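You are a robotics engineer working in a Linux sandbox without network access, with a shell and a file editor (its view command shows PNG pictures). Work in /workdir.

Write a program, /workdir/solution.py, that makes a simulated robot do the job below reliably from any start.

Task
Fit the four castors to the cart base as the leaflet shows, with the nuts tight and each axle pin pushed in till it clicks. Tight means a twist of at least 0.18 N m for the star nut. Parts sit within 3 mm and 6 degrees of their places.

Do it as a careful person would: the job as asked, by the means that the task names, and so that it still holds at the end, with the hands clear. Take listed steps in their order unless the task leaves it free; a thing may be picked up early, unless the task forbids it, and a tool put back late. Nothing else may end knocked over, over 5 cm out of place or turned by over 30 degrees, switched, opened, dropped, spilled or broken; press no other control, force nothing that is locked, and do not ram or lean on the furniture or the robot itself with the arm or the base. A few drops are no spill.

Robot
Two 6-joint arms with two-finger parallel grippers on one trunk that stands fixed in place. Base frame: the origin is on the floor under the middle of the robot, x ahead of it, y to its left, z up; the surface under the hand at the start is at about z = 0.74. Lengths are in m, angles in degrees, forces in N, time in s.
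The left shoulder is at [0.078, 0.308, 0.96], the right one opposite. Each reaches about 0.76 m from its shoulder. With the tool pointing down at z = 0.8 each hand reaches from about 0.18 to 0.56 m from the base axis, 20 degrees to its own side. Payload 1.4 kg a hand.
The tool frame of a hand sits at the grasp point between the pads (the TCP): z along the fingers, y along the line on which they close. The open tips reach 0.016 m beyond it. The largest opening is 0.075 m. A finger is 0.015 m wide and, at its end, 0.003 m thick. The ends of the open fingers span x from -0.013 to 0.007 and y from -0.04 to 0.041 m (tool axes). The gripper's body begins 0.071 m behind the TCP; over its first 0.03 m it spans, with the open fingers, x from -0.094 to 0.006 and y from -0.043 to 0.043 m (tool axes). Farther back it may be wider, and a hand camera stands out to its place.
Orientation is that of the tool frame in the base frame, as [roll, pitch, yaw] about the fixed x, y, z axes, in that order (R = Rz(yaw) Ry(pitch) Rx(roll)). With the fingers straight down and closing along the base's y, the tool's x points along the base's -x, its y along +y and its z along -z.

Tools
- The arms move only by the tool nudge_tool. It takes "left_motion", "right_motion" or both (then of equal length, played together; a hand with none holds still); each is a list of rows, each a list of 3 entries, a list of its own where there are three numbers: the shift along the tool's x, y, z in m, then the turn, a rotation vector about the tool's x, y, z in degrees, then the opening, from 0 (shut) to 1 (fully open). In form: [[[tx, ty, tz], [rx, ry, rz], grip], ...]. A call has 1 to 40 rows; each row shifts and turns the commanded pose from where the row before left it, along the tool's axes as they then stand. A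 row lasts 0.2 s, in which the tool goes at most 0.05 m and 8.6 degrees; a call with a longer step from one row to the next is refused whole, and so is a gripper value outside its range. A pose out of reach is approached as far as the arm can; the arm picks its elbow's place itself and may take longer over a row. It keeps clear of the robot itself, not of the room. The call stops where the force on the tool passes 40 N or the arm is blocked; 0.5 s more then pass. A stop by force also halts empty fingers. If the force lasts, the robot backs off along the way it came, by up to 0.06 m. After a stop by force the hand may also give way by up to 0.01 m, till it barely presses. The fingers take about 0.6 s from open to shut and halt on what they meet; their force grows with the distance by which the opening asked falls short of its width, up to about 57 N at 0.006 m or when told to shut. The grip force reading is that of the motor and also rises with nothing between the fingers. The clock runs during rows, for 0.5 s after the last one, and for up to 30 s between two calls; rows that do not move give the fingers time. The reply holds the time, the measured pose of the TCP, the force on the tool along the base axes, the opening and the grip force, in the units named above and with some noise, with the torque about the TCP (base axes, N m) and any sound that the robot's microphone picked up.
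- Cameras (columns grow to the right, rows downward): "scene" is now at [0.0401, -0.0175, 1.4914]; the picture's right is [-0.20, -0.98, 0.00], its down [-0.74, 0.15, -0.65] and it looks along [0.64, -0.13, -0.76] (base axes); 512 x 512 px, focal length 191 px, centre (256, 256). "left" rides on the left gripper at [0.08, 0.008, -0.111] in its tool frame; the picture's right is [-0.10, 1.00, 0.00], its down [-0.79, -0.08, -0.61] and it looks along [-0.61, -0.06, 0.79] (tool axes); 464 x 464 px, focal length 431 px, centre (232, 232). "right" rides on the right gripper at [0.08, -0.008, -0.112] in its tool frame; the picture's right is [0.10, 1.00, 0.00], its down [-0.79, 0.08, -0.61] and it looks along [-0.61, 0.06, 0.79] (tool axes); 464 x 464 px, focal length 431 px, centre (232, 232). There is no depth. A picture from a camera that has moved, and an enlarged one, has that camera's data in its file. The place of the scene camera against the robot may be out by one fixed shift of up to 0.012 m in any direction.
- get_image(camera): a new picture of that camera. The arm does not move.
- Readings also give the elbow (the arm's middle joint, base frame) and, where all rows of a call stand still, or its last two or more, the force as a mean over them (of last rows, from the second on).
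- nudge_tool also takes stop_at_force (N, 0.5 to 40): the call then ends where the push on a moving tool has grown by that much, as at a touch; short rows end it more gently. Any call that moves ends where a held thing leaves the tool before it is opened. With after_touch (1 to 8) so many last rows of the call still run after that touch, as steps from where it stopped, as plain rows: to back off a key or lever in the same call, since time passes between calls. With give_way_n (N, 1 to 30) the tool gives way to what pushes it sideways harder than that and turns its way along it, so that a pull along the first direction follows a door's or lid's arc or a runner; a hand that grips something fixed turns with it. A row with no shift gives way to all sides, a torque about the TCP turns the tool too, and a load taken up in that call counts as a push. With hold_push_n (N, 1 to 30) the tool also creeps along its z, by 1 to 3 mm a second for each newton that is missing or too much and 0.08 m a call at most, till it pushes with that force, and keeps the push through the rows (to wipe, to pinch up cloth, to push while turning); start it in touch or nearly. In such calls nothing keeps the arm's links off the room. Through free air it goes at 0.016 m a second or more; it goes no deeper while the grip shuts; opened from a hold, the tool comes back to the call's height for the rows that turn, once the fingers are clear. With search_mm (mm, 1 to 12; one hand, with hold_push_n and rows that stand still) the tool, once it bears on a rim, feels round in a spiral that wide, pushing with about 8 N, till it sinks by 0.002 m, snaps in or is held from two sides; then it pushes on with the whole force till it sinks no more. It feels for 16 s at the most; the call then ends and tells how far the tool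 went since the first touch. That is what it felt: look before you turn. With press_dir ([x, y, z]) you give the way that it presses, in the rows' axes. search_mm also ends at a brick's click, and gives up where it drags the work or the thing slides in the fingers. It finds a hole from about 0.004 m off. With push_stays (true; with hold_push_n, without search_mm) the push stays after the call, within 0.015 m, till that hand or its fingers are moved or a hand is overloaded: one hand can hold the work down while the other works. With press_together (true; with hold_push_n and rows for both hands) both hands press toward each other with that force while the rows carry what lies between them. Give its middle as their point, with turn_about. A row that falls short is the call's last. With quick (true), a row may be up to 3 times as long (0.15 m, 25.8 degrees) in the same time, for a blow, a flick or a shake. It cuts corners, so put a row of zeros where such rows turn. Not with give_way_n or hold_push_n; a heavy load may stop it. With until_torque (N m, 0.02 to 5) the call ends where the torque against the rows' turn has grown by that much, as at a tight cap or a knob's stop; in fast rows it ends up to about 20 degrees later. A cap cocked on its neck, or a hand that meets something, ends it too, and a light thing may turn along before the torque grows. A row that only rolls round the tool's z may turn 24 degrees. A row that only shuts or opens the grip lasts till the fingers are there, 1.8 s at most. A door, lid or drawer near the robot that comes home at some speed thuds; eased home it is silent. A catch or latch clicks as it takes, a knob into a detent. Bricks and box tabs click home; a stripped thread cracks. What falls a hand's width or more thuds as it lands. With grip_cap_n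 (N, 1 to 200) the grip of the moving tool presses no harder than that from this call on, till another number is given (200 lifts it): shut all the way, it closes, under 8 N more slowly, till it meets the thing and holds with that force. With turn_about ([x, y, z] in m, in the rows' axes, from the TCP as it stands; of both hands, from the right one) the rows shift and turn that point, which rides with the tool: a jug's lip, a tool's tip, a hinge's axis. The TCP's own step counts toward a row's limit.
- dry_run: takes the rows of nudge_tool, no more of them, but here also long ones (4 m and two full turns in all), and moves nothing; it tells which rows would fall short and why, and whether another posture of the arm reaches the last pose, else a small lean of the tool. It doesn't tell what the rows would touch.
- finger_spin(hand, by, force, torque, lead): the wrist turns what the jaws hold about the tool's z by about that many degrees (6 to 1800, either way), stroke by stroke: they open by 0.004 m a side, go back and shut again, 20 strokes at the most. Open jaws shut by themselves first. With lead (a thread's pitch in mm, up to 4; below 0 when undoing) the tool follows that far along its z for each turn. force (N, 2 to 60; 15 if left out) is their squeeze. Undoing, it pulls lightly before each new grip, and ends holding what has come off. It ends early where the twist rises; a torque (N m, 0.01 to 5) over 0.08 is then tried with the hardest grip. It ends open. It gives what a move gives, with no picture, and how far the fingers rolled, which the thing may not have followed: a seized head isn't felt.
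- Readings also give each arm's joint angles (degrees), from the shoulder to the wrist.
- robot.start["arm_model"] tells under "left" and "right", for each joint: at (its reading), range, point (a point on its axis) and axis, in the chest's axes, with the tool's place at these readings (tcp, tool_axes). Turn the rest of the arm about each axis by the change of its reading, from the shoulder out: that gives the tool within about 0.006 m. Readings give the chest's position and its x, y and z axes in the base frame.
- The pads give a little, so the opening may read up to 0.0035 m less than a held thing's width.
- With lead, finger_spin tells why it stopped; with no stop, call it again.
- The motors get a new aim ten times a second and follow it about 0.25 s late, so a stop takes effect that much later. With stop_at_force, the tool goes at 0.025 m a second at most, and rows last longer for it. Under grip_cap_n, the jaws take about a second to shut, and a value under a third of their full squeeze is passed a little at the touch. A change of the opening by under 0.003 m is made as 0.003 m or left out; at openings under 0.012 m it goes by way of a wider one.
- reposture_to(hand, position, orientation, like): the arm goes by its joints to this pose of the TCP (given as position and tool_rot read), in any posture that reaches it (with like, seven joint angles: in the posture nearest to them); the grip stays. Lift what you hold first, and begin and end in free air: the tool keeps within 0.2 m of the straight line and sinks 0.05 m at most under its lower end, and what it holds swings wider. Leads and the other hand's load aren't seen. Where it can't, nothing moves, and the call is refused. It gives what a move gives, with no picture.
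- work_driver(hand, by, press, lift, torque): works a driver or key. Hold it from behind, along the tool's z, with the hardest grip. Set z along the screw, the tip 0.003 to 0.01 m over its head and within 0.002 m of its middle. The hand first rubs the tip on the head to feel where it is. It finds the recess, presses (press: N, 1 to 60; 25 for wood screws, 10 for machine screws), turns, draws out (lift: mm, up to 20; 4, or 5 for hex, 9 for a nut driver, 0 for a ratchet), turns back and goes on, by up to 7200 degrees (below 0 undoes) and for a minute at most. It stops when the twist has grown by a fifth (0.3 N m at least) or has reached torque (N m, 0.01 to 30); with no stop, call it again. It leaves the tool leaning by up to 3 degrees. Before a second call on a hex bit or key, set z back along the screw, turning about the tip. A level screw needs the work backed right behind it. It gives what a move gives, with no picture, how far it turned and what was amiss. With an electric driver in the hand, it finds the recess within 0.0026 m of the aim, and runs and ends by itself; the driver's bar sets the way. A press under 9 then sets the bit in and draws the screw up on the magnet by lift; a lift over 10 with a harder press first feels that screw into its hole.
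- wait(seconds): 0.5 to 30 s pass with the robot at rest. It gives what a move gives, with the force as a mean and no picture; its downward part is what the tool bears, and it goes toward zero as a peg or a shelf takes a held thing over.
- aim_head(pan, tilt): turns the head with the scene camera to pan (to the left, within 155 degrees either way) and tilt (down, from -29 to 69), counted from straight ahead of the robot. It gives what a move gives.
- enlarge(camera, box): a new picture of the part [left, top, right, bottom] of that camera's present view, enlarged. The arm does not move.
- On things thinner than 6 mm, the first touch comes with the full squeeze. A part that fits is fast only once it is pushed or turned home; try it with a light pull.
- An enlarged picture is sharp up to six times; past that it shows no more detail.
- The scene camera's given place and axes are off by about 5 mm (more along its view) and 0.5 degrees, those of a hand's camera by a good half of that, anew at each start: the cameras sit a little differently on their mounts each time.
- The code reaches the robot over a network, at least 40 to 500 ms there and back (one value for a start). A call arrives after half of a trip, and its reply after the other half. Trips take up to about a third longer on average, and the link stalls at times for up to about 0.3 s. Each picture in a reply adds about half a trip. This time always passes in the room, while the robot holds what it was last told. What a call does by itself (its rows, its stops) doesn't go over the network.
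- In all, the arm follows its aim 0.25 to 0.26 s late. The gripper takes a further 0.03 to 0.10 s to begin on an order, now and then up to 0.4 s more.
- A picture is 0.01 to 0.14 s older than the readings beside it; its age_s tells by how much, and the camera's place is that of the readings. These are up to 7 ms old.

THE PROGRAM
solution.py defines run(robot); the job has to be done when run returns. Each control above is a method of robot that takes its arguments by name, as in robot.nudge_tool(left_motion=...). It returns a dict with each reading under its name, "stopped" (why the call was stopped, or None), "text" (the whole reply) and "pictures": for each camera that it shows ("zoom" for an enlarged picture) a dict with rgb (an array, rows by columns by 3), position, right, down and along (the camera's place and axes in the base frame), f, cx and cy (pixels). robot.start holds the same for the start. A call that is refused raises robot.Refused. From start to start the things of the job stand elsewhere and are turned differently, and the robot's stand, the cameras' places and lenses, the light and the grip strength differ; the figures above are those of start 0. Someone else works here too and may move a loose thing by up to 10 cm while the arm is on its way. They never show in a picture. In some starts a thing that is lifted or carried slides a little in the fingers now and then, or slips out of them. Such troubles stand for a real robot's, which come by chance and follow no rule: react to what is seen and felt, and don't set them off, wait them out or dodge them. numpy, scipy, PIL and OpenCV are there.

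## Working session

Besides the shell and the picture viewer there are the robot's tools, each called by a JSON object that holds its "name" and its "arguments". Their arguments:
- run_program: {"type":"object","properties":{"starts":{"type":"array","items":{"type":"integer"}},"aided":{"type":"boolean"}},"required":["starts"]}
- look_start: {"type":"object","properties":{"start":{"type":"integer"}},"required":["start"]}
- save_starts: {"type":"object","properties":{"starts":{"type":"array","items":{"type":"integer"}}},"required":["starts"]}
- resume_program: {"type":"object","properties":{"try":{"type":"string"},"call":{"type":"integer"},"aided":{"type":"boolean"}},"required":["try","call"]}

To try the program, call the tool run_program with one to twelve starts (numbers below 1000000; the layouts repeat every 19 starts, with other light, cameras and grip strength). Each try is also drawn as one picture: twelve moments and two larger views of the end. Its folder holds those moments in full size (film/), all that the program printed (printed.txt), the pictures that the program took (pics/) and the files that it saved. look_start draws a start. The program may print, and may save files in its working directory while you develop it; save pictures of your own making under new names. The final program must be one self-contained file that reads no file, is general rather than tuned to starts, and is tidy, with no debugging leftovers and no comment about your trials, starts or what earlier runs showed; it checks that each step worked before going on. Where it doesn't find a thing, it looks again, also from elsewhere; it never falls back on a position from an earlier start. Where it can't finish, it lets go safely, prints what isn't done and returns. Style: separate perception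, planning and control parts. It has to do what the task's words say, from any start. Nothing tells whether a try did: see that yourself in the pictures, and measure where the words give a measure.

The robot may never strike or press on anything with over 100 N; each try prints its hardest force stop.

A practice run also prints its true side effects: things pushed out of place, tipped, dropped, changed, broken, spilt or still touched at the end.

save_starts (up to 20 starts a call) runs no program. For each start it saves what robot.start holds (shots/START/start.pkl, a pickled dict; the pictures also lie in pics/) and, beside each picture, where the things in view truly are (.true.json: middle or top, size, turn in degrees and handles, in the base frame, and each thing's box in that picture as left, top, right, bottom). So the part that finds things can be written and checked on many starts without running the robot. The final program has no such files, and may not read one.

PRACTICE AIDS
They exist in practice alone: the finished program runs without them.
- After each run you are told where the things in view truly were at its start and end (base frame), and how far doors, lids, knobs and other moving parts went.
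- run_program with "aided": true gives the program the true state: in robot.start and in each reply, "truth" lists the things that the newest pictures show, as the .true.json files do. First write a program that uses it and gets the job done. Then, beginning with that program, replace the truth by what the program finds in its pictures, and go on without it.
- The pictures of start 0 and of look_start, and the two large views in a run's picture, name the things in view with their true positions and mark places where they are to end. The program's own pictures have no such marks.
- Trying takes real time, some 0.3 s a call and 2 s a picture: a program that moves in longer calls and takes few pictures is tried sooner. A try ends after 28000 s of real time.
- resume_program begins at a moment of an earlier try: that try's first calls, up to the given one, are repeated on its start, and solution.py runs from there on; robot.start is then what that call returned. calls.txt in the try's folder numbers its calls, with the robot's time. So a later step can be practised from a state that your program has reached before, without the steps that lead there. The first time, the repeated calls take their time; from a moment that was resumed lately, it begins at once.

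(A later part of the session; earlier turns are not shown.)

```bash
cd /workdir && cat src/p4_world.py src/p5_plan.py
```

```text
# ---------------------------------------------------------------- perception: the workplace

TABLE_Z = .74
LEAFLET_X, LEAFLET_HALF = .205, .25   # the leaflet stands behind the middle of the board
WALL = .6                              # the room may end this far beside it
UPRIGHT = np.eye(3)
RESTS = dict(   # the usual ways a thing lies: its turn from upright, the period and the step of its heading
    base=[(UPRIGHT, 180, 4)],
    pad=[(UPRIGHT, 180, 7.5)],
    fork=[(UPRIGHT, 360, 7.5)],
    wheel=[(UPRIGHT, 180, 12)],
    pin=[(UPRIGHT, 360, 15)],
    nut=[(UPRIGHT, 60, 15), (turn("x", 53 * DEG), 360, 20)])
FALLEN = dict(
    base=[], pad=[],
    fork=[(turn("x", 91 * DEG), 360, 10), (turn("x", -96 * DEG), 360, 10), (turn("y", -147 * DEG), 360, 10)],
    wheel=[(turn("x", 90 * DEG), 1, 1)],
    pin=[(turn("y", 13 * DEG), 360, 15), (turn("y", -90 * DEG), 1, 1)],
    nut=[(turn("x", 180 * DEG), 60, 15), (turn("x", 90 * DEG), 360, 20)])
TOPS = dict(board=(BOARD_HALF, 0), base=(BASE_HALF, BASE_TOP), pad=(np.array([52, 25]) * MM, PAD_THICK * MM),
            fork=(np.array([52, 18]) * MM, PLATE_THICK * MM))
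ALL_RESTS = {kind: RESTS[kind] + FALLEN[kind] for kind in RESTS}
CLEAR = dict(board=.25, base=.3, pad=.35, fork=.3, wheel=.35, pin=.35, nut=.35, finger=.3)   # least score of a true fit
SURE = .52                                                                                     # score beyond doubt


class Trouble(Exception):
    """A step that did not work."""


def read_pose(reply, hand):
    return pose(Rotation.from_euler("xyz", reply[hand + "_tool_rot"], degrees=True).as_matrix(), reply[hand + "_position"])


class World:
    """Finds the kit with the head camera and keeps track of it with the hand cameras."""

    def __init__(self, robot, chains):
        self.robot, self.belief = robot, Belief()
        self.board, self.base = Frame(self.belief, "board"), Frame(self.belief, "base")
        self.parts = [Frame(self.belief, kind) for kind in ("pad", "fork", "wheel", "pin", "nut") for _ in range(4)]
        self.sites = leaflet_sites(self.base)
        self.holders, self.mirages, self.head, self.wide = [], [], None, None
        self.tools, self.cameras, self.fingers = {}, {}, {}
        for hand, chain in chains.items():
            read = read_pose(robot.start, hand)
            tool = self.tools[hand] = Tool(self.belief, chain, read)
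            mount = inv(read) @ camera_pose(robot.start["pictures"][hand])
            self.cameras[hand] = Frame(self.belief).put(tool.T @ mount, tool, spread(2.3, .3))
            self.fingers[hand] = [Frame(self.belief, "finger", finger_shape(side)).put(tool.T, tool, spread(.1, 0))
                                  for side in (1, -1)]

    # -- what lies where

    def held(self, hand):
        return next((t for t in self.parts if t.parent is self.tools[hand] and not t.lost), None)

    def standing(self):
        return [t for t in [self.board, self.base] + self.parts if not t.lost and not isinstance(t.parent, Tool)]

    def loose(self):
        return [t for t in self.parts if not t.lost and t.parent is self.board]

    def fitted(self, *kinds):
        return [site.part for site in self.sites if site.part and site.kind in (kinds or STEPS)]

    def support(self, point, margin=0.):
        """Height of the flat top under a point, with the tops grown by the margin."""
        if self.board.lost:
            return TABLE_Z
        for thing in self.fitted("fork") + self.fitted("pad") + [self.base, self.board]:
            half, top = TOPS[thing.kind]
            if not thing.lost and (np.abs(apply(inv(thing.T), point)[:2]) < half + margin).all():
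                return thing.T[2, 3] + top
        return self.board.T[2, 3] - BOARD_THICK

    def lying(self, kind, R, point, floor=None):
        """The pose of a thing with these axes whose middle is over the point and which touches what is under it."""
        shape = SHAPES[kind]
        floor = self.support(point) if floor is None else floor
        return pose(R, np.r_[point[:2] - (R @ shape.centre)[:2], floor - (shape.corners @ R[2]).min()])

    def lay(self, thing, T, mm=3., deg=5.):
        """Believes that a loose thing lies at T; it is level and at its height unless something may prop it up."""
        middle = apply(T, thing.shape.centre)
        if thing is self.board:
            return thing.put(T, None, spread((20, 20, 1), (.05, .05, 2)))
        on_edge = thing.kind in ("nut", "pin") and self.support(middle, .015) != self.support(middle, -.015)
        propped = on_edge or thing.kind == "pin" or thing.kind == "nut" and abs(T[2, 2]) < .95
        height, tilt = (4, 6) if propped else (.3, .3)
        return thing.put(T, self.board, spread((mm, mm, height), (tilt, tilt, deg)))

    def lose(self, part):
        """Gives a part up for lost, remembering where it was last."""
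        self.lay(part, part.T).lost = True

    def vacant(self, thing, T):
        """Whether a thing could lie at T: not inside another part, on the leaflet or where none turned out to be."""
        middle = apply(T, thing.shape.centre)
        if thing is self.board:
            return True
        x, y, _ = apply(inv(self.board.T), middle)
        if x > LEAFLET_X and abs(y) < LEAFLET_HALF or not (-.23 < x < .3 and abs(y) < WALL):
            return False
        if any(kind == thing.kind and np.linalg.norm(middle - point) < .012 for kind, point in self.mirages):
            return False
        for other in self.standing():
            if other in self.parts and other is not thing and np.linalg.norm(other.middle - middle) < .08:
                inside = apply(inv(other.T), middle)[None]
                if max(solid.depth(inside)[0] for solid in other.shape.solids) > -.7 * np.ptp(thing.shape.corners, axis=0).min() / 2:
                    return False
        return True

    # -- finding things in a picture

    def search(self, view, kind, centres, span, rests=None, lift=0., ways=RESTS):
        """Likely poses of a thing within the span of the given points, each with its score and the view."""
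        shape, found = SHAPES[kind], []
        for centre in centres:
            floor = self.support(centre) + lift
            reach = span * view.f / np.linalg.norm(centre - view.camera.T[:3, 3])
            for R in rests or [turn("z", a * DEG) @ R for R, period, step in ways[kind] for a in np.arange(0, period, step)]:
                T = self.lying(kind, R, centre, floor)
                middle = apply(T, shape.centre)
                for score, slid in view.slide(view.edges(shape, T, clip=False), reach, 60, 2):
                    found.append((score, R, view.pixels(middle) + slid, middle[2], floor - lift))
        found.sort(key=lambda f: -f[0])
        guesses = []
        for score, R, uv, z, floor in found[:150]:
            floor_there = self.support(view.on_plane(uv, z))
            point = view.on_plane(uv, z + floor_there - floor)
            guesses.append((score, view, self.lying(kind, R, point, floor_there + lift)))
        return guesses

    def try_fit(self, view, thing, blockers, span=0):
        """The score and the refined pose of one thing, leaving the belief as it is."""
        fit = Fit(view, [thing], blockers)
        found = fit.edges() if span else None
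        if found:
            fit.jump(found, span)
        fit.refine((6, 4, 3, 2))
        score, T = fit.scores.get(thing, 0) * min(1, fit.counts.get(thing, 0) / 20), thing.T
        fit.undo()
        return score, T

    def weigh(self, view, thing, T, blockers):
        """The score and the refined pose of a guess at where a lost thing lies."""
        score, T = self.try_fit(view, self.lay(thing, T), blockers, 0 if thing in self.parts else 12)
        thing.lost = True
        if thing.kind == "nut":
            score *= min(1, .3 + 1.2 * view.darkness(thing.shape.solids[0], T, [b for b in blockers if b in self.parts]))
        return score, T

    def adopt(self, things, guesses, blockers=(), tries=4, expected=None):
        """Gives things of one kind the best of the guessed poses that hold up; those left over are lost."""
        probe, spots = things[0], []
        apart = .6 * np.sort(np.ptp(probe.shape.corners, axis=0))[1]
        for thing in things:
            thing.lost = True
        blockers = self.standing() + list(blockers)
        for _, view, T in sorted(guesses, key=lambda g: -g[0]):
            middle = apply(T, probe.shape.centre)
            spot = next((s for s in spots if np.linalg.norm(middle - s[0]) < apart), None)
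            if self.vacant(probe, T) and (len(spot[2]) < tries if spot else len(spots) < len(things) + 6):
                if not spot:
                    spots.append((middle, view, []))
                (spot or spots[-1])[2].append(self.weigh(view, probe, T, blockers))
        spots.sort(key=lambda s: -max(score for score, _ in s[2]))
        for _, view, tried in spots[:len(things) + 2] if probe in self.parts else []:
            score, T = max(tried, key=lambda t: t[0])
            if .2 < score < SURE + .1:
                closer = self.search(view, probe.kind, [apply(T, probe.shape.centre)], apart, ways=ALL_RESTS)
                tried += [self.weigh(view, probe, U, blockers) for _, _, U in closer[:30]]

        def merit(trial):
            away = 0 if expected is None else np.linalg.norm(apply(trial[1], probe.shape.centre) - expected)
            return trial[0] - .12 * (away > apart)

        waiting = list(things)
        for score, T in sorted((t for spot in spots for t in spot[2]), key=merit, reverse=True):
            if waiting and score > CLEAR[probe.kind] + .05 and self.vacant(waiting[0], T):
                self.lay(waiting.pop(0), T).score = score
        DEBUG("adopt", probe.kind, len(things), len(waiting), np.array([max(t[0] for t in s[2]) for s in spots]))

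    def confirm(self, view, things, blockers):
        """Fits things to a picture, leaving out those that are not where they were thought to be."""
        scores = {}
        for _ in range(3):
            fit = Fit(view, things, blockers)
            found = fit.edges()
            if found and fit.doubt(found) > 2:
                fit.jump(found, 12 + 3 * fit.doubt(found))
            fit.refine()
            scores.update({t: s for t, s in fit.scores.items() if fit.counts[t] > 12})
            amiss = [t for t in fit.scores if fit.scores[t] < CLEAR[t.kind]]
            if not any(fit.counts[t] > 12 for t in amiss):
                fit.keep()
                break
            things = [t for t in fit.scores if t not in amiss]
            fit.undo()
        return scores

    # -- the head camera

    def zoom(self, point, half):
        """An enlarged head-camera picture of the surroundings of a point."""
        u, v = self.wide.pixels(point)
        w = int(half * self.wide.f / np.linalg.norm(point - self.head.T[:3, 3]))
        u, v = (int(np.clip(c, w, n - w)) for c, n in zip((u, v), self.wide.limit))
        return View(self.robot.enlarge(camera="scene", box=[u - w, v - w, u + w, v + w])["pictures"]["zoom"], self.head)

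    def grid(self, xs, ys):
        return [apply(self.board.T, (x, y, 0)) for x in xs for y in ys]

    def find_board(self):
        self.robot.aim_head(pan=0, tilt=56)
        picture = self.robot.get_image(camera="scene")["pictures"]["scene"]
        self.head = Frame(self.belief).put(camera_pose(picture), None, spread(8, .5))
        self.wide = View(picture, self.head)
        view = self.zoom(np.array([.5, 0, TABLE_Z]), .6)
        centres = [np.array([x, y, TABLE_Z]) for x in np.arange(.42, .63, .04) for y in np.arange(-.2, .21, .08)]
        headings = [turn("z", a * DEG) for a in np.arange(-12, 12.1, 2)]
        self.adopt([self.board], self.search(view, "board", centres, .05, headings))
        if self.board.lost:
            raise Trouble("the kit's board is not in sight")
        self.confirm(view, [self.board], [])

    def find_base(self):
        view, before = self.zoom(self.board.middle, .36), self.base.T
        self.adopt([self.base], self.search(view, "base", self.grid((-.1, -.03, .04), (-.08, 0, .08)), .05))
        if self.base.lost:
            raise Trouble("the cart base is not in sight")
        self.lay(self.base, nearest_like("base", self.base.T, before))

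    def scan(self, view, kind, ways, lift=0.):
        """Likely poses of a thing anywhere in a picture."""
        places = (np.arange(4) + .5) / 4
        centres = [view.on_plane(view.limit * (u, v), self.board.T[2, 3]) for u in places for v in places]
        span = .14 * view.limit[0] * np.linalg.norm(centres[0] - view.camera.T[:3, 3]) / view.f
        return self.search(view, kind, centres, span, lift=lift, ways=ways)

    def check(self, views):
        """Fits all that stands to the head camera's pictures; gives the best score of each thing."""
        scores = {}
        for view in views:
            for thing, score in self.confirm(view, self.standing(), self.standing() + self.holders).items():
                scores[thing] = max(score, scores.get(thing, 0))
        return scores

    def survey(self):
        """Checks every thing with the head camera and looks for those that are lost; gives their scores."""
        first = not self.holders
        if self.board.lost:
            self.find_board()
        views = [self.zoom(middle, .23) for middle in self.grid([-.005], (.42, .14, -.14, -.42))]
        for _ in range(2):
            if self.base.lost:
                self.find_base()
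            for thing, score in self.check(views).items():
                thing.lost = thing.parent is self.board and score < CLEAR[thing.kind] + .05
            if not self.base.lost:
                break
        for ways in (RESTS, ALL_RESTS):
            for kind in ("pad", "fork", "wheel", "pin", "nut"):
                lost = [t for t in self.parts if t.kind == kind and t.lost]
                if lost:
                    self.adopt(lost, [g for view in views for g in self.scan(view, kind, ways if first else ALL_RESTS,
                                                                             .007 * (first and kind == "pin"))])
            self.mirages = self.mirages if all(not t.lost for t in self.parts) else []
        scores = self.check(views)
        if first:
            self.add_holders()
        return scores

    def add_holders(self):
        """Wheels come in cradles and pins on rests, which stay where they are."""
        for part in self.parts:
            if part.kind in ("wheel", "pin") and not part.lost:
                T = pose(turn("z", heading(part.T[:3, 0])), np.r_[part.T[:2, 3], self.board.T[2, 3]])
                self.holders.append(Frame(self.belief, "cradle" if part.kind == "wheel" else "rest").put(T, self.board, 0))
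                if part.kind == "pin":
                    part.put(T @ shift(z=.014), self.board, spread((3, 3, .3), (1, 1, 4)))

    # -- the hand cameras

    def hand_view(self, hand, gap):
        picture = self.robot.get_image(camera=hand)["pictures"][hand]
< truncated lines 290-462 >
... 5, (8, 15)) for tilt in (38, 42, 45, 48, 51, 54)],
    wheel=[Grip((0, 0, 0), (1, 0, 0), DOWN, 9, tilt, 53.8, abs(tilt - 15) / 30) for tilt in (-45, -15, 0, 15, 25, 35, 45)],
    pin=[Grip((-7.5, 0, 0), (0, side, 0), DOWN, 4.5, tilt, 14.1, abs(tilt - 15) / 30)
         for side in (1, -1) for tilt in (-40, -15, 0, 10, 20, 30, 40, 50)])
PIN_PROUD, NUT_PROUD = 10 * MM, 6.4 * MM   # pins and nuts are let go this far from home, then squeezed in or run down
GATES = dict(   # how far from where it is let go a part first meets what it goes onto
    pad=STUD_TOP * MM - BASE_TOP, fork=(STUD_TOP - PAD_THICK) * MM - BASE_TOP, wheel=36 * MM,
    nut=(STUD_TOP - PAD_THICK - PLATE_THICK) * MM - BASE_TOP - NUT_PROUD, pin=PIN_SHAFT * MM - PIN_PROUD)
RUN_UP = 26 * MM                           # the joints' friction settles over this much of a straight approach
NUT_TURNS = [Grip((0, 0, 11), (0, 1, 0), DOWN, 3.5, tilt, 26.5, abs(tilt - 15) / 15) for tilt in (0, 8, 15, 22, 30)]
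SQUEEZES = [Grip(AXLE + (0, (CHEEK + PIN_HEAD + PIN_PROUD / MM - CATCH) / 2, 0), (0, side, 0), DOWN, 7, tilt, 55, abs(tilt - 10) / 30)
            for side in (1, -1) for tilt in (-15, 0, 10, 20, 30, 40)]
PEG_GRIPS = {(x, y): [Grip((x * PEG[0], y * PEG[1], PEG_TOP - 5), (y, 0, 0), DOWN, 4.5, tilt, 5.8, abs(tilt - 20) / 30)
                      for tilt in (10, 20, 30)] for x in (1, -1) for y in (1, -1)}


def way_out(T):
    """The direction nearest to straight up in which open fingers leave what lies between them."""
    up = UP - T[..., 2, 1, None] * T[..., :3, 1]
    return up / np.linalg.norm(up, axis=-1, keepdims=True)


def backed(T, distance, direction=None):
    return pose(T[..., :3, :3], T[..., :3, 3] + distance * (way_out(T) if direction is None else np.asarray(direction)))


def way_in(site):
    """The direction from which a part comes to its site."""
    return -site.T[:3, 0] if site.kind == "pin" else UP


def release_pose(site):
    return backed(site.T, dict(pin=PIN_PROUD, nut=NUT_PROUD).get(site.kind, 0), way_in(site))


# ---------------------------------------------------------------- planning: which hand takes a part where

class Leg:
    """One carry: the hand, the grip, the tool's pose in the part's axes at each end, and the part's next pose."""

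    def __init__(self, hand, grip, take, leave, goal, final):
        self.hand, self.grip, self.take, self.leave, self.goal, self.final = hand, grip, take, leave, goal, final

    def tool_pose(self, part, place):
        """The tool's pose at which the held part is at a place, as near to the planned pose as may be."""
        return nearest_like(part.kind, place, place @ self.leave @ part.local) @ inv(part.local)


class Planner:
    CARRY = 6.   # the cost of one more carry

    def __init__(self, world):
        self.world = world

    def strain(self, hand, poses, rise=.03):
        """How awkward tool poses are for an arm, there and a little higher; infinite if out of reach."""
        tool, total = self.world.tools[hand], 0
        for height, share in ((0, 1.), (rise, .5)):
            q = tool.chain.inverse(backed(poses, height, UP)) - tool.offset
            slack = tool.chain.slack(q) / DEG
            total = total + np.where(slack > 3 * share, share * (np.maximum(14 - slack, 0) / 8) ** 2, np.inf)
        return total + (np.maximum(50 * DEG - q[..., 2], 0) / (30 * DEG)) ** 2 + (q[..., 4] / (45 * DEG)) ** 2

    def rate(self, hand, poses, gap, terrain):
        """The cost of having the tool at each of the poses, with the fingers open by the gap."""
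        cost = np.full(poses.shape[:-2], np.inf)
        steep = (poses[..., 2, 2] < -.45) & (np.abs(poses[..., 2, 1]) < .8)
        cost[steep] = self.strain(hand, poses[steep]) + 2 * poses[steep][:, 2, 1] ** 2
        cloud = hand_cloud(gap)
        for margin, penalty in ((1.5 * MM, np.inf), (4.5 * MM, 1.5), (9 * MM, .5)):
            left = np.isfinite(cost)
            cost[left] += np.where(terrain.headroom(poses[left], cloud, margin) > .7 * MM, 0, penalty)
        return cost

    def options(self, kind, grips, hands, places, terrain, taking=False, run_up=None):
        """For each hand, grip and pose of the part: the least cost, and the tool's pose in the part's axes."""
        likes = likenesses(kind, 72 if len(places) == 1 else 24)
        costs = np.zeros((len(hands), len(grips), len(places)))
        locals_ = np.zeros(costs.shape + (4, 4))
        for g, grip in enumerate(grips):
            variants = grip.leant if taking else grip.leant[:1]
            local = np.concatenate([likes @ lean @ grip.T for lean, _ in variants])
            extra = np.repeat([cost for _, cost in variants], len(likes))
            for h, hand in enumerate(hands):
                poses = np.array(places)[:, None] @ local
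                cost = self.rate(hand, poses, grip.opening, terrain) + extra
                if run_up is not None:
                    cost = np.maximum(cost, self.rate(hand, backed(poses, 1, run_up), grip.width, terrain) / 2)
                costs[h, g], locals_[h, g] = cost.min(1) + grip.cost / 2, local[cost.argmin(1)]
        return costs, locals_

    def arrivals(self, site, grips, hands, terrain):
        run_up = way_in(site) * (GATES["pin"] + RUN_UP) if site.kind == "pin" else None
        return self.options(site.kind, grips, hands, [release_pose(site)], terrain, run_up=run_up)

    def stopovers(self, part, terrain):
        """Poses in which a part can be put down on the way, on the base or on the board."""
        world, kind = self.world, part.kind
        spots = [apply(world.base.T, (x, y, 0)) for x, y in ((0, 0), (-.04, 0), (.04, 0), (0, .05), (0, -.05), (0, .1), (0, -.1))]
        spots += world.grid((-.13, -.07, 0), (-.39, -.35, .26, .36))
        period = dict(nut=15, pad=180, wheel=180).get(kind, 360)
        places = [world.lying(kind, turn("z", a * DEG), spot) for spot in spots for a in np.arange(0, period, 15)]
        outline = part.shape.rows[::3, :3]
        return [T for T in places if terrain.headroom(T, outline, 12 * MM) > -1 * MM
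                and np.ptp([world.support(corner) for corner in apply(T, part.shape.corners[::2])]) < MM]

    def route(self, part, site, hold=None, without=()):
        """The first leg of the cheapest way of a part to a site, or with no site out of the way; None if there is none.

        For a part that is in a hand already, hold is that hand and the grip as it has turned out."""
        kind, terrain = part.kind, Terrain(self.world, [part, *without])
        hands, grips = ([hold[0]], [hold[1]]) if hold else (HANDS, GRIPS[kind])
        start, takes = (np.zeros((1, 1, 1)), hold[1].T[None, None, None]) if hold else \
            self.options(kind, grips, hands, [part.T], terrain, taking=True)
        if not np.isfinite(start.min()):
            return None
        places, to_go = [release_pose(site)] if site else [], np.zeros(int(bool(site)))
        costs, leaves = self.arrivals(site, grips, hands, terrain) if site else (start[..., :0], takes[:, :, :0])
        if not site or (start + costs).min() > self.CARRY:
            stops = self.stopovers(part, terrain)
            if stops:
                here, lays = self.options(kind, grips, hands, stops, terrain)
                onward = self.onward(stops, site, terrain) if site else np.zeros(len(stops))
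                places, to_go = places + stops, np.r_[to_go, onward]
                costs, leaves = np.concatenate([costs, here], 2), np.concatenate([leaves, lays], 2)
        total = start + costs + to_go
        if not np.isfinite(total).any():
            return None
        h, g, n = np.unravel_index(total.argmin(), total.shape)
        DEBUG("route", kind, site and site.corner, "start %.1f total %.1f" % (start.min(), total.min()), hands[h], "grip", g, grips[g].tilt, n, places[n][:2, 3])
        return Leg(hands[h], grips[g], takes[h, g, 0], leaves[h, g, n], places[n], bool(site) and n == 0)

    def onward(self, stops, site, terrain):
        """The cost of getting a part from each of the stopovers to a site."""
        between = self.options(site.kind, GRIPS[site.kind], HANDS, stops, terrain)[0]
        end = self.arrivals(site, GRIPS[site.kind], HANDS, terrain)[0]
        to_go = np.full(len(stops), np.inf)
        for _ in range(3):
            rest = np.minimum(end, (between + to_go).min(2, keepdims=True))
            to_go = self.CARRY + (between + rest).min((0, 1))
        return to_go

    def blocker(self, part, site):
        """A loose neighbour without which a part could be taken, or None."""
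        loose = [p for p in self.world.loose() if p is not part and np.linalg.norm(p.middle - part.middle) < .22]
        loose.sort(key=lambda p: np.linalg.norm(p.middle - part.middle))
        for count in (1, 2):
            for group in combinations(loose[:5], count):
                if self.route(part, site, without=group):
                    return min(group, key=lambda p: p.middle[0])

    def arc(self, site):
        """The hand and grip that turn a nut best, and the nut's first and last heading in a clockwise stroke."""
        terrain, best = Terrain(self.world, [site.part]), (np.inf,)
        angles = -np.arange(72) * 10 * DEG
        for hand, grip in product(HANDS, NUT_TURNS):
            poses = site.T @ pose(turn("z", angles)) @ grip.T
            cost = np.maximum(*(self.rate(hand, backed(poses, up, UP), grip.opening, terrain) for up in (-2 * MM, NUT_PROUD)))
            for first, steps in product(range(36), range(4, 19)):
                run = cost[first:first + steps + 3]
                total = 54 / steps + run.mean() + run.max() / 2 + grip.cost
                best = (total, hand, grip, angles[first], angles[first + steps]) if total < best[0] else best
        if not np.isfinite(best[0]):
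            raise Trouble("no hand can turn the nut")
        DEBUG("arc %.1f" % best[0], best[1], best[2].tilt, np.array(best[3:]) / DEG)
        return best[1:]

    def choose(self, frame, grips, hands=HANDS):
        """The best of the hands, and the best of the grips on a thing."""
        terrain, local = Terrain(self.world), np.array([grip.T for grip in grips])
        costs = np.array([self.rate(hand, frame.T @ local, grips[0].opening, terrain) + [grip.cost for grip in grips] for hand in hands])
        if not np.isfinite(costs.min()):
            raise Trouble("no hand reaches the %s" % frame.kind)
        h, g = np.unravel_index(costs.argmin(), costs.shape)
        return hands[h], grips[g]

    def base_handles(self):
        """A grip for each hand on the near peg at its side of the base."""
        base = self.world.base
        places = {corner: apply(base.T, np.r_[PEG * corner, 0] * MM) for corner in PEG_GRIPS}
        return dict(self.choose(base, PEG_GRIPS[min(places, key=lambda c: places[c][0] - side * places[c][1])], [hand])
                    for hand, side in zip(HANDS, (1, -1)))

    def sweep(self, part, gap):
        """How to rake a part nearer with the open fingertips: the hand, their pose behind it, and the way they go."""
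        world, best = self.world, (np.inf,)
        terrain, others = Terrain(world), Terrain(world, [part])
        middle = np.r_[part.middle[:2], max(world.support(part.middle), world.board.T[2, 3]) + 2 * MM]
        outline = part.shape.rows[::3, :3]
        for hand in HANDS:
            radial = heading(middle - world.tools[hand].chain.root)
            for aside in np.arange(-30, 31, 10) * DEG:
                outward = turn("z", radial + aside)[:, 0]
                free = others.headroom(backed(part.T, -np.arange(1, 16)[:, None] * .01, outward), outline, 3 * MM) > -2 * MM
                length = .01 * np.argmin(np.r_[free, False])
                tilts = np.arange(10, 53, 3)[:, None] * DEG
                R = hanging(radial + aside, tilts)
                beyond = np.arange(0, .08, .003)[:, None]
                poses = pose(R, middle + beyond * outward - R @ (FINGER[0, [1, 3, 0]] * MM))
                cost = self.rate(hand, poses, gap, terrain) + 3 * tilts + 20 * beyond[:, 0] + 2 * abs(aside) - 40 * min(length, .1)
                at = np.unravel_index(cost.argmin(), cost.shape)
                if length > .015 and cost[at] < best[0]:
                    best = cost[at], hand, poses[at], -outward * (length + .004)
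        if not np.isfinite(best[0]):
            return None
        return best[1:]

    def lookout(self, point):
        """A hand, and a pose for it from which its camera sees the table round a point."""
        hand = min(HANDS, key=lambda h: np.linalg.norm(point - self.world.tools[h].chain.root))
        root = self.world.tools[hand].chain.root
        azimuth, distance = heading(point - root), np.clip(np.linalg.norm((point - root)[:2]) - .08, .2, .46)
        return hand, pose(hanging(azimuth), np.r_[(root + distance * turn("z", azimuth)[:, 0])[:2], TABLE_Z + .13])

    def base_cost(self, T):
        """How hard the worst stud of a base at T is to reach with an upright tool, through a quarter turn."""
        studs = apply(T, block((STUD[0], -STUD[0]), (STUD[1], -STUD[1]), (STUD_TOP,)) * MM)
        poses = pose(hanging(np.arange(-180, 180, 15) * DEG)[None], studs[:, None])
        return np.min([np.sort(self.strain(hand, poses, .02), 1)[:, 2] for hand in HANDS], 0).clip(max=50).max()

    def base_goal(self):
        """A pose for the base from which the hands reach all four corners, with its near studs over the board."""
        world, base = self.world, self.world.base
        terrain = Terrain(world, [base] + [p for p in world.parts if p.parent is not world.board])
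        now = inv(world.board.T) @ base.T
        rim, best = base.shape.rows[base.shape.rows[:, 2] < 2 * MM, :3], []
        for x in np.arange(STUD[0] * MM - BOARD_HALF[0] + .002, now[0, 3] + .02, .01):
            for y in now[1, 3] + np.arange(-.06, .061, .01):
                T = nearest_like("base", world.board.T @ shift(x, y), base.T)
                if terrain.headroom(T, rim, 14 * MM) > -2 * MM:
                    best.append((self.base_cost(T) + 15 * abs(y - now[1, 3]) + 5 * abs(x - now[0, 3]), T))
        return min(best, key=lambda b: b[0])[1] if best else base.T

    def way(self, hand, goal, gap, clear=.018):
        """Tool poses from where a hand is to the goal, passing over everything with what it holds."""
        tool, held = self.world.tools[hand], self.world.held(hand)
        cloud = np.r_[hand_cloud(gap), apply(held.local, held.shape.rows[::2, :3])] if held else hand_cloud(gap)
        poses = tool.chain.between(tool.T, goal, np.linspace(0, 1, 41))
        needed = poses[:, 2, 3] + clear - np.maximum(Terrain(self.world).headroom(poses, cloud, .012), -.1)
        along = np.r_[0, np.cumsum(np.linalg.norm(np.diff(poses[:, :2, 3], axis=0), axis=1) + .002)]
        poses[:, 2, 3] = np.maximum(poses[:, 2, 3], (needed - .5 * np.abs(along - along[:, None])).max(1))
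        return poses
```

```bash
cd /workdir && sed -n 285,362p src/p4_world.py && sed -n 1,102p src/p5_plan.py
```

```text
    # -- the hand cameras

    def hand_view(self, hand, gap):
        picture = self.robot.get_image(camera=hand)["pictures"][hand]
        tool, camera = self.tools[hand], self.cameras[hand]
        tool.q = tool.chain.inverse(camera_pose(picture) @ inv(camera.anchor))
        tool.drift()
        for finger, side in zip(self.fingers[hand], (1, -1)):
            finger.anchor = shift(y=side * gap / 2)
        return View(picture, camera, 365)

    def follow_held(self, view, part, blockers):
        """Measures how a part sits in the fingers, where it may have slid or swung."""
        tool, before = part.parent, part.local
        loose = spread((2, .3, 2), (1.5, 4, 1.5))
        part.loosen(.15 * loose)
        score, _ = self.try_fit(view, part, blockers)
        if score < max(SURE, part.score - .08):
            tried = []
            for swing in (0, 8, -8, 18, -18, 30, -30, 45, -45):
                about = shift(z=.008) @ pose(turn("y", swing * DEG)) @ shift(z=-.008)
                tried.append(self.try_fit(view, part.put(tool.T @ about @ before, tool, 2 * loose), blockers, 40))
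                if tried[-1][0] > max(SURE, part.score - .08):
                    break
            best, T = max(tried, key=lambda t: t[0])
            part.put(T if best > score + .03 else tool.T @ before, tool, loose)
        part.score = self.confirm(view, [part], blockers).get(part, 0)
        return part.score

    def follow_loose(self, view, part, blockers):
        """Measures where a loose part lies, looking round for it if it is not where it was."""
        before, others = part.T, [b for b in blockers if b not in self.standing() and b is not part]
        if part.lost:
            self.adopt([part], self.scan(view, part.kind, ALL_RESTS), others)
        else:
            part.loosen(spread((1.5, 1.5, .1), (0, 0, 2)))
            score, T = self.try_fit(view, part, blockers, 16)
            if score < SURE:
                centres = [part.middle + (x, y, 0) for x in (-.06, 0, .06) for y in (-.06, 0, .06)]
                guesses = [(1, view, T), (1, view, before)] + self.search(view, part.kind, centres, .04, ways=ALL_RESTS)
                self.adopt([part], guesses, others, expected=apply(before, part.shape.centre))
        return 0 if part.lost else self.confirm(view, [part], blockers).get(part, 0)

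    def follow_base(self, view, blockers):
        """Measures where the base lies with what is on it; it is lost if none of that is seen in its place."""
        self.base.loosen(spread((1.5, 1.5, .1), (0, 0, 1)))
        scores = self.confirm(view, [self.base] + self.fitted(), blockers)
        self.base.lost = max(scores.values(), default=1) < .45
        return scores

    def follow_nut(self, view, nut, blockers):
        """Measures how high a nut stands on its stud, whichever way its lobes point."""
        sigma, T = spread((.3, .3, 1.5), (.7, .7, 8)), nut.T
        tried = [self.try_fit(view, nut.put(T @ pose(turn("z", a * DEG)), self.base, sigma), blockers) for a in (0, 15, 30, 45)]
        nut.put(max(tried, key=lambda t: t[0])[1], self.base, sigma)
        return self.confirm(view, [nut], blockers).get(nut, 0)

    def look(self, hand, gap, sought=None):
        """Updates the belief from a hand-camera picture; gives the score of each thing in sight."""
        view, held, scores = self.hand_view(hand, gap), self.held(hand), {}
        things = self.standing()
        blockers = things + self.holders + self.fingers[hand] + [held] * bool(held)
        if held:
            scores[held] = self.follow_held(view, held, blockers)
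        else:
            self.confirm(view, self.fingers[hand], self.fingers[hand])
        for thing in things:
            if thing.parent is self.board:
                thing.loosen(spread((.1, .1, 0), (0, 0, .05)) * (3 if thing is self.base else 1))
        apart = [self.base] + self.fitted() if sought is self.base else [sought]
        scores.update(self.confirm(view, [t for t in things if t not in apart], blockers))
        if sought is self.base:
            scores.update(self.follow_base(view, blockers))
        elif sought:
            scores[sought] = (self.follow_nut if sought in self.fitted() else self.follow_loose)(view, sought, blockers)
        SHOW(self, view, scores, blockers, sought or held)
        return scores


# ---------------------------------------------------------------- planning: room for the hand

def hand_points():
    """Points on the gripper in the tool's axes, and the side with which each moves as the fingers open."""
    points = []
    for z in (16, 14, 10, 6, 0, -7, -15, -24, -31, -38, -48, -71):
        front, back, inner, outer = (np.interp(-z, -FINGER[:, 0], column) for column in FINGER[:, 1:].T)
        for x in np.linspace(back, front, int((front - back) / (7 if z > -20 else 16)) + 2):
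            points += [(x, side * y, z, side) for side in (1, -1) for y in (inner, outer)]
    body = np.r_[block((-94, -44, 6), (-45, 0, 45), (-71, -101)), block((-80, -10), (-35, 35), (-135, -170)),
                 block((20, 45, 65), (-8, 8), (-113,)), block((72, 86, 102), (-22, 0, 22), (-104, -120, -136))]
    points = np.r_[points, np.c_[body, np.zeros(len(body))]]
    return points[:, :3] * MM, points[:, 3]


HAND_POINTS, HAND_SIDES = hand_points()


def hand_cloud(gap):
    return HAND_POINTS + np.outer(HAND_SIDES, (0, gap / 2, 0))


class Terrain:
    """The height of whatever stands on the table."""
    CELL, ORIGIN, SIZE = 1.5 * MM, np.array([.1, -.8]), (560, 1070)

    def __init__(self, world, without=()):
        board = world.board.T
        self.heights, self.grown = np.full(self.SIZE, board[2, 3] - BOARD_THICK, np.float32), {}
        x, y = (self.ORIGIN[k] + self.CELL * np.arange(self.SIZE[k]) - board[k, 3] for k in (0, 1))
        self.heights[np.ix_(x > LEAFLET_X, np.abs(y) < LEAFLET_HALF)] += .3
        self.heights[:, np.abs(y) > WALL] += .3
        for thing in world.standing() + world.holders:
            for solid in thing.shape.solids if thing not in without else []:
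                self.add(solid, thing.T)

    def cells(self, P):
        return np.clip(np.rint((P[..., :2] - self.ORIGIN) / self.CELL).astype(int), 0, np.array(self.SIZE) - 1)

    def add(self, solid, T):
        cells = self.cells(apply(T, solid.corners))
        (i, j), (k, m) = cells.min(0), cells.max(0) + 1
        x, y = np.meshgrid(self.ORIGIN[0] + self.CELL * np.arange(i, k), self.ORIGIN[1] + self.CELL * np.arange(j, m), indexing="ij")
        top, bottom = np.full(x.shape, np.inf), np.full(x.shape, -np.inf)
        for a, b, c, d in solid.planes @ inv(T):
            z = -(a * x + b * y + d - .4 * self.CELL * np.hypot(a, b)) / (c if abs(c) > 1e-6 else 1e-6)
            top, bottom = (np.minimum(top, z), bottom) if c > -1e-6 else (top, np.maximum(bottom, z))
        patch = self.heights[i:k, j:m]
        patch[:] = np.where(top > bottom, np.maximum(patch, top), patch)

    def headroom(self, poses, points, margin):
        """For each pose, the least height of the points over anything within the margin beside them."""
        reach = int(round(margin / self.CELL))
        if reach not in self.grown:
            self.grown[reach] = cv2.dilate(self.heights, cv2.getStructuringElement(cv2.MORPH_ELLIPSE, (2 * reach + 1,) * 2))
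        P = apply(poses, points)
        cells = self.cells(P)
        return (P[..., 2] - self.grown[reach][cells[..., 0], cells[..., 1]]).min(-1)


# ---------------------------------------------------------------- planning: grips

class Grip:
    """A way to hold a part: the tool's pose in the part's axes, with the width held and a cost."""

    def __init__(self, centre, across, along, reach, tilt, width, cost=0., leans=()):
        y, along, centre = np.array(across, float), np.array(along, float), np.array(centre) * MM
        R = np.c_[np.cross(y, along), y, along]
        outline = np.r_[FINGER[5::-1, [1, 0]], FINGER[:6, [2, 0]]] * MM
        side, depth = (outline @ turn("y", -tilt * DEG)[::2, ::2].T).T
        tip, level = depth.argmax(), depth.max() - reach * MM
        middle = (np.interp(level, depth[:tip + 1], side[:tip + 1]) + np.interp(-level, -depth[tip:], side[tip:])) / 2
        self.T = pose(R @ turn("y", -tilt * DEG), centre - R @ (middle, 0, level))
        self.width, self.cost, self.tilt = width * MM, cost, tilt
        self.opening = min(self.width + 16 * MM, 74 * MM)
        self.leant = [(np.eye(4), 0.)] + [(shift(*centre) @ pose(exp_rot(R[:, 0] * lean * side * DEG)) @ shift(*-centre), .5 + lean / 8)
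                                          for lean in leans for side in (1, -1)]

    def holds(self, gap):
        return -4.5 * MM < gap - self.width < 4 * MM

    def as_held(self, part):
        """This grip as it has turned out, with the part where it is seen in the fingers."""
        grip = copy(self)
        grip.T, grip.cost = inv(part.local), 0.
        return grip


UP, DOWN = np.array([0, 0, 1.]), (0, 0, -1)
GRIPS = dict(
    pad=[Grip((x, 0, 5), (0, 1, 0), DOWN, 3.5, tilt, 50, abs(tilt - 10) / 30 + abs(x) / 60)
         for x in (0, -20, 20) for tilt in (-10, 0, 10, 20, 30, 40)],
    fork=[Grip((x, 0, 16), (0, -1, 0), DOWN, 7, tilt, 28.2, abs(tilt) / 30, (8, 14, 20))
          for x, tilt in ((9.5, -20), (9, -10), (6.5, 0), (4, 10))]
    + [Grip((25, -1.6, 35), (0, side, 0), DOWN, 8, tilt, 31.4, 1.5 + abs(tilt - 15) / 30, (8, 14, 20))
       for side in (1, -1) for tilt in (0, 15, 30)],
    nut=[Grip((0, 0, 11), (0, 1, 0), DOWN, 6.5, tilt, 26.5, abs(tilt) / 25, (8, 15)) for tilt in (-30, -15, 0, 15, 25, 35, 42, 50)]
    + [Grip((4, 0, 11), (0, 1, 0), DOWN, 4, tilt, 26.5, 5, (8, 15)) for tilt in (38, 42, 45, 48, 51, 54)],
    wheel=[Grip((0, 0, 0), (1, 0, 0), DOWN, 9, tilt, 53.8, abs(tilt - 15) / 30) for tilt in (-45, -15, 0, 15, 25, 35, 45)],
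    pin=[Grip((-7.5, 0, 0), (0, side, 0), DOWN, 4.5, tilt, 14.1, abs(tilt - 15) / 30)
```

```bash
cd /workdir && cat src/p6_arm.py
```

```text
# ---------------------------------------------------------------- control: one arm

def drive(motions, **options):
    """Plays the rows of one arm, or of both together; tells whether all of them ran."""
    robot, count = next((arm.robot, len(rows)) for arm, rows in motions.items())
    for first in range(0, count, 40):
        reply = robot.nudge_tool(**{arm.hand + "_motion": rows[first:first + 40] for arm, rows in motions.items()}, **options)
        stopped = reply["stopped"] or "now the measured" in reply["text"] or "out of reach" in reply["text"]
        for arm in motions:
            arm.note(reply)
            arm.aim = arm.read if stopped else arm.aim
        HEARD(reply)
        if stopped:
            return False
    return True


class Arm:
    """Moves a tool to true poses, making up for the joints' offsets and friction."""
    FULL_GAP = .075
    STRIDE, TWIST = .035, 7.5 * DEG   # the most that one row moves

    def __init__(self, robot, hand, tool):
        self.robot, self.hand, self.tool, self.chain = robot, hand, tool, tool.chain
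        self.note(robot.start)
        self.aim, self.opening = self.read, min(self.gap, self.FULL_GAP)
        self.grip, self.parked = None, False

    def note(self, reply):
        self.read, self.gap = read_pose(reply, self.hand), reply[self.hand + "_finger_gap"]
        self.twist, self.text = reply[self.hand + "_wrist_torque"][2], reply["text"]
        self.tool.q = self.chain.inverse(self.read)

    def joints(self, T):
        """The readings at which the tool is truly at T, or as near as the joints allow."""
        low = self.chain.LOW + np.array([1, 1, 8, 1, 1, 1]) * DEG
        return np.clip(self.chain.inverse(T) - self.tool.offset, low, self.chain.HIGH - DEG)

    def rows(self, poses, openings=None):
        self.parked, rows = False, []
        for T, opening in zip(poses, [self.opening] * len(poses) if openings is None else openings):
            step = inv(self.aim) @ T
            rows.append([step[:3, 3].tolist(), (log_rot(step[:3, :3]) / DEG).tolist(), float(opening / self.FULL_GAP)])
            self.aim, self.opening = T, opening
        return rows

    def play(self, poses, openings=None, **options):
        """Commands a pose for each row; tells whether all rows ran."""
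        return drive({self: self.rows(poses, openings)}, **options)

    def paced(self, start, joints, stride):
        """Evenly timed poses along a path of joint angles."""
        joints = np.r_[start[None], np.reshape(joints, (-1, 6))]
        poses = self.chain.forward(joints)
        steps = np.array([difference(a, b) for a, b in zip(poses[1:], poses)])
        time = np.r_[0, np.cumsum(np.maximum(np.linalg.norm(steps[:, :3], axis=1) / stride,
                                             np.linalg.norm(steps[:, 3:], axis=1) / self.TWIST) + 1e-9)]
        ticks = np.linspace(0, time[-1], int(time[-1]) + 2)[1:]
        return list(self.chain.forward(np.array([np.interp(ticks, time, column) for column in joints.T]).T))

    def follow(self, *stretches, stride=STRIDE, **options):
        """Goes along each run of true poses in turn, pausing for a row between them."""
        rows, at = [], self.chain.inverse(self.aim)
        for poses in stretches:
            joints = self.joints(poses)
            rows += rows[-1:] + self.paced(at, joints, stride)
            at = joints[-1]
        return self.play(rows, **options)

    def slide(self, T, stride=STRIDE):
        """Goes straight to a pose near by."""
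        return self.follow(line(self.tool.T, T), stride=stride)

    def set_gap(self, gap, rows=4):
        return self.play([self.aim] * rows, [min(gap, self.FULL_GAP)] * rows)

    def nudge(self, change):
        """Changes the commanded joint angles by a little."""
        aim = self.chain.inverse(self.aim)
        return self.play(self.paced(aim, aim + change, .008))

    def short_of(self, goal, direction):
        return (self.tool.T[:3, 3] - goal[:3, 3]) @ direction

    def home_in(self, goal):
        for _ in range(4):
            if np.linalg.norm(difference(self.tool.T, goal) / spread(2, 3)) > 1:
                self.nudge(.8 * (self.joints(goal) - self.tool.q))

    def swing(self, poses, pause=0, **options):
        """Goes along true poses, the first of which is where the tool is meant to be now, keeping the command's lead."""
        joints, aim = self.joints(poses), self.chain.inverse(self.aim)
        rows = self.paced(aim, joints[1:] + aim - joints[0], self.STRIDE)
        return self.play(rows + rows[-1:] * pause, **options)

    def glide(self, goal, direction, start, end, step=4 * MM, lag=5 * MM):
        """Closes in on a goal along a line, from one distance to another, in short steps that each correct the last.

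        Every joint keeps moving one way, so its friction stays the same. It ends early where the tool is
        held back by the lag. Gives the distance that is left."""
        distances = np.linspace(start, end, max(1, round(abs(start - end) / step)) + 1)
        wanted = self.joints(backed(goal, distances[:, None], direction))
        stuck, held_back = np.zeros(6), max(0, self.short_of(goal, direction) - start)
        for k in range(1, len(distances)):
            before = self.tool.q
            error, ahead = wanted[k - 1] - before, wanted[k] - wanted[k - 1]
            still = np.abs(ahead) < .08 * DEG
            ran = self.nudge(ahead + np.where(still, .7, max(.35, .8 / k)) * error + stuck * still * np.sign(error) * .08 * DEG)
            error = wanted[k] - self.tool.q
            stuck = (np.abs(self.tool.q - before) < .07 * DEG) & (np.abs(error) > .08 * DEG)
            left = self.short_of(goal, direction)
            DEBUG("  glide %.1f left %.1f" % (distances[k] / MM, left / MM), difference(self.tool.T, backed(goal, left, direction)) / spread(1, 1))
            if not ran or left - distances[k] > lag + held_back:
                break
        return self.short_of(goal, direction)

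    def feed(self, goal, direction, lag, enough, feel):
        """Feeds a held part on to a goal, with the command about the lag ahead of it at the most.

        Where the part is held back it is steered to each of the sideways offsets in turn. Ends with the push taken off."""
        across = np.linalg.svd(direction[None])[2][1:]
        asked, offsets, aside = self.short_of(goal, direction), iter(feel), np.zeros(2)
        for _ in range(len(feel) + 30):
            left = self.short_of(goal, direction)
            step = np.clip(min(asked, left + 2 * MM) - (left - lag), 0, 3 * MM)
            if left < enough and (left - asked > lag / 2 or left < -2 * MM):
                break
            held_back = step < MM
            aside, lag = (next(offsets, None), lag + .4 * MM) if held_back else (.7 * aside, lag)
            if aside is None:
                break
            level = backed(shift(*aside @ across) @ goal, left, direction)
            here, ahead = self.joints(np.array([level, backed(level, -step, direction)]))
            asked = min(asked, left + 2 * MM) - step
            if not self.nudge((.9 if held_back else .4) * (here - self.tool.q) + ahead - here):
                return
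            DEBUG("  feed %.1f left %.1f" % (asked / MM, self.short_of(goal, direction) / MM), aside / MM, difference(self.tool.T, backed(goal, self.short_of(goal, direction), direction)) / spread(1, 1))
        here, back = self.joints(np.array([self.tool.T, backed(self.tool.T, self.short_of(goal, direction) - asked, direction)]))
        self.nudge(back - here)
```

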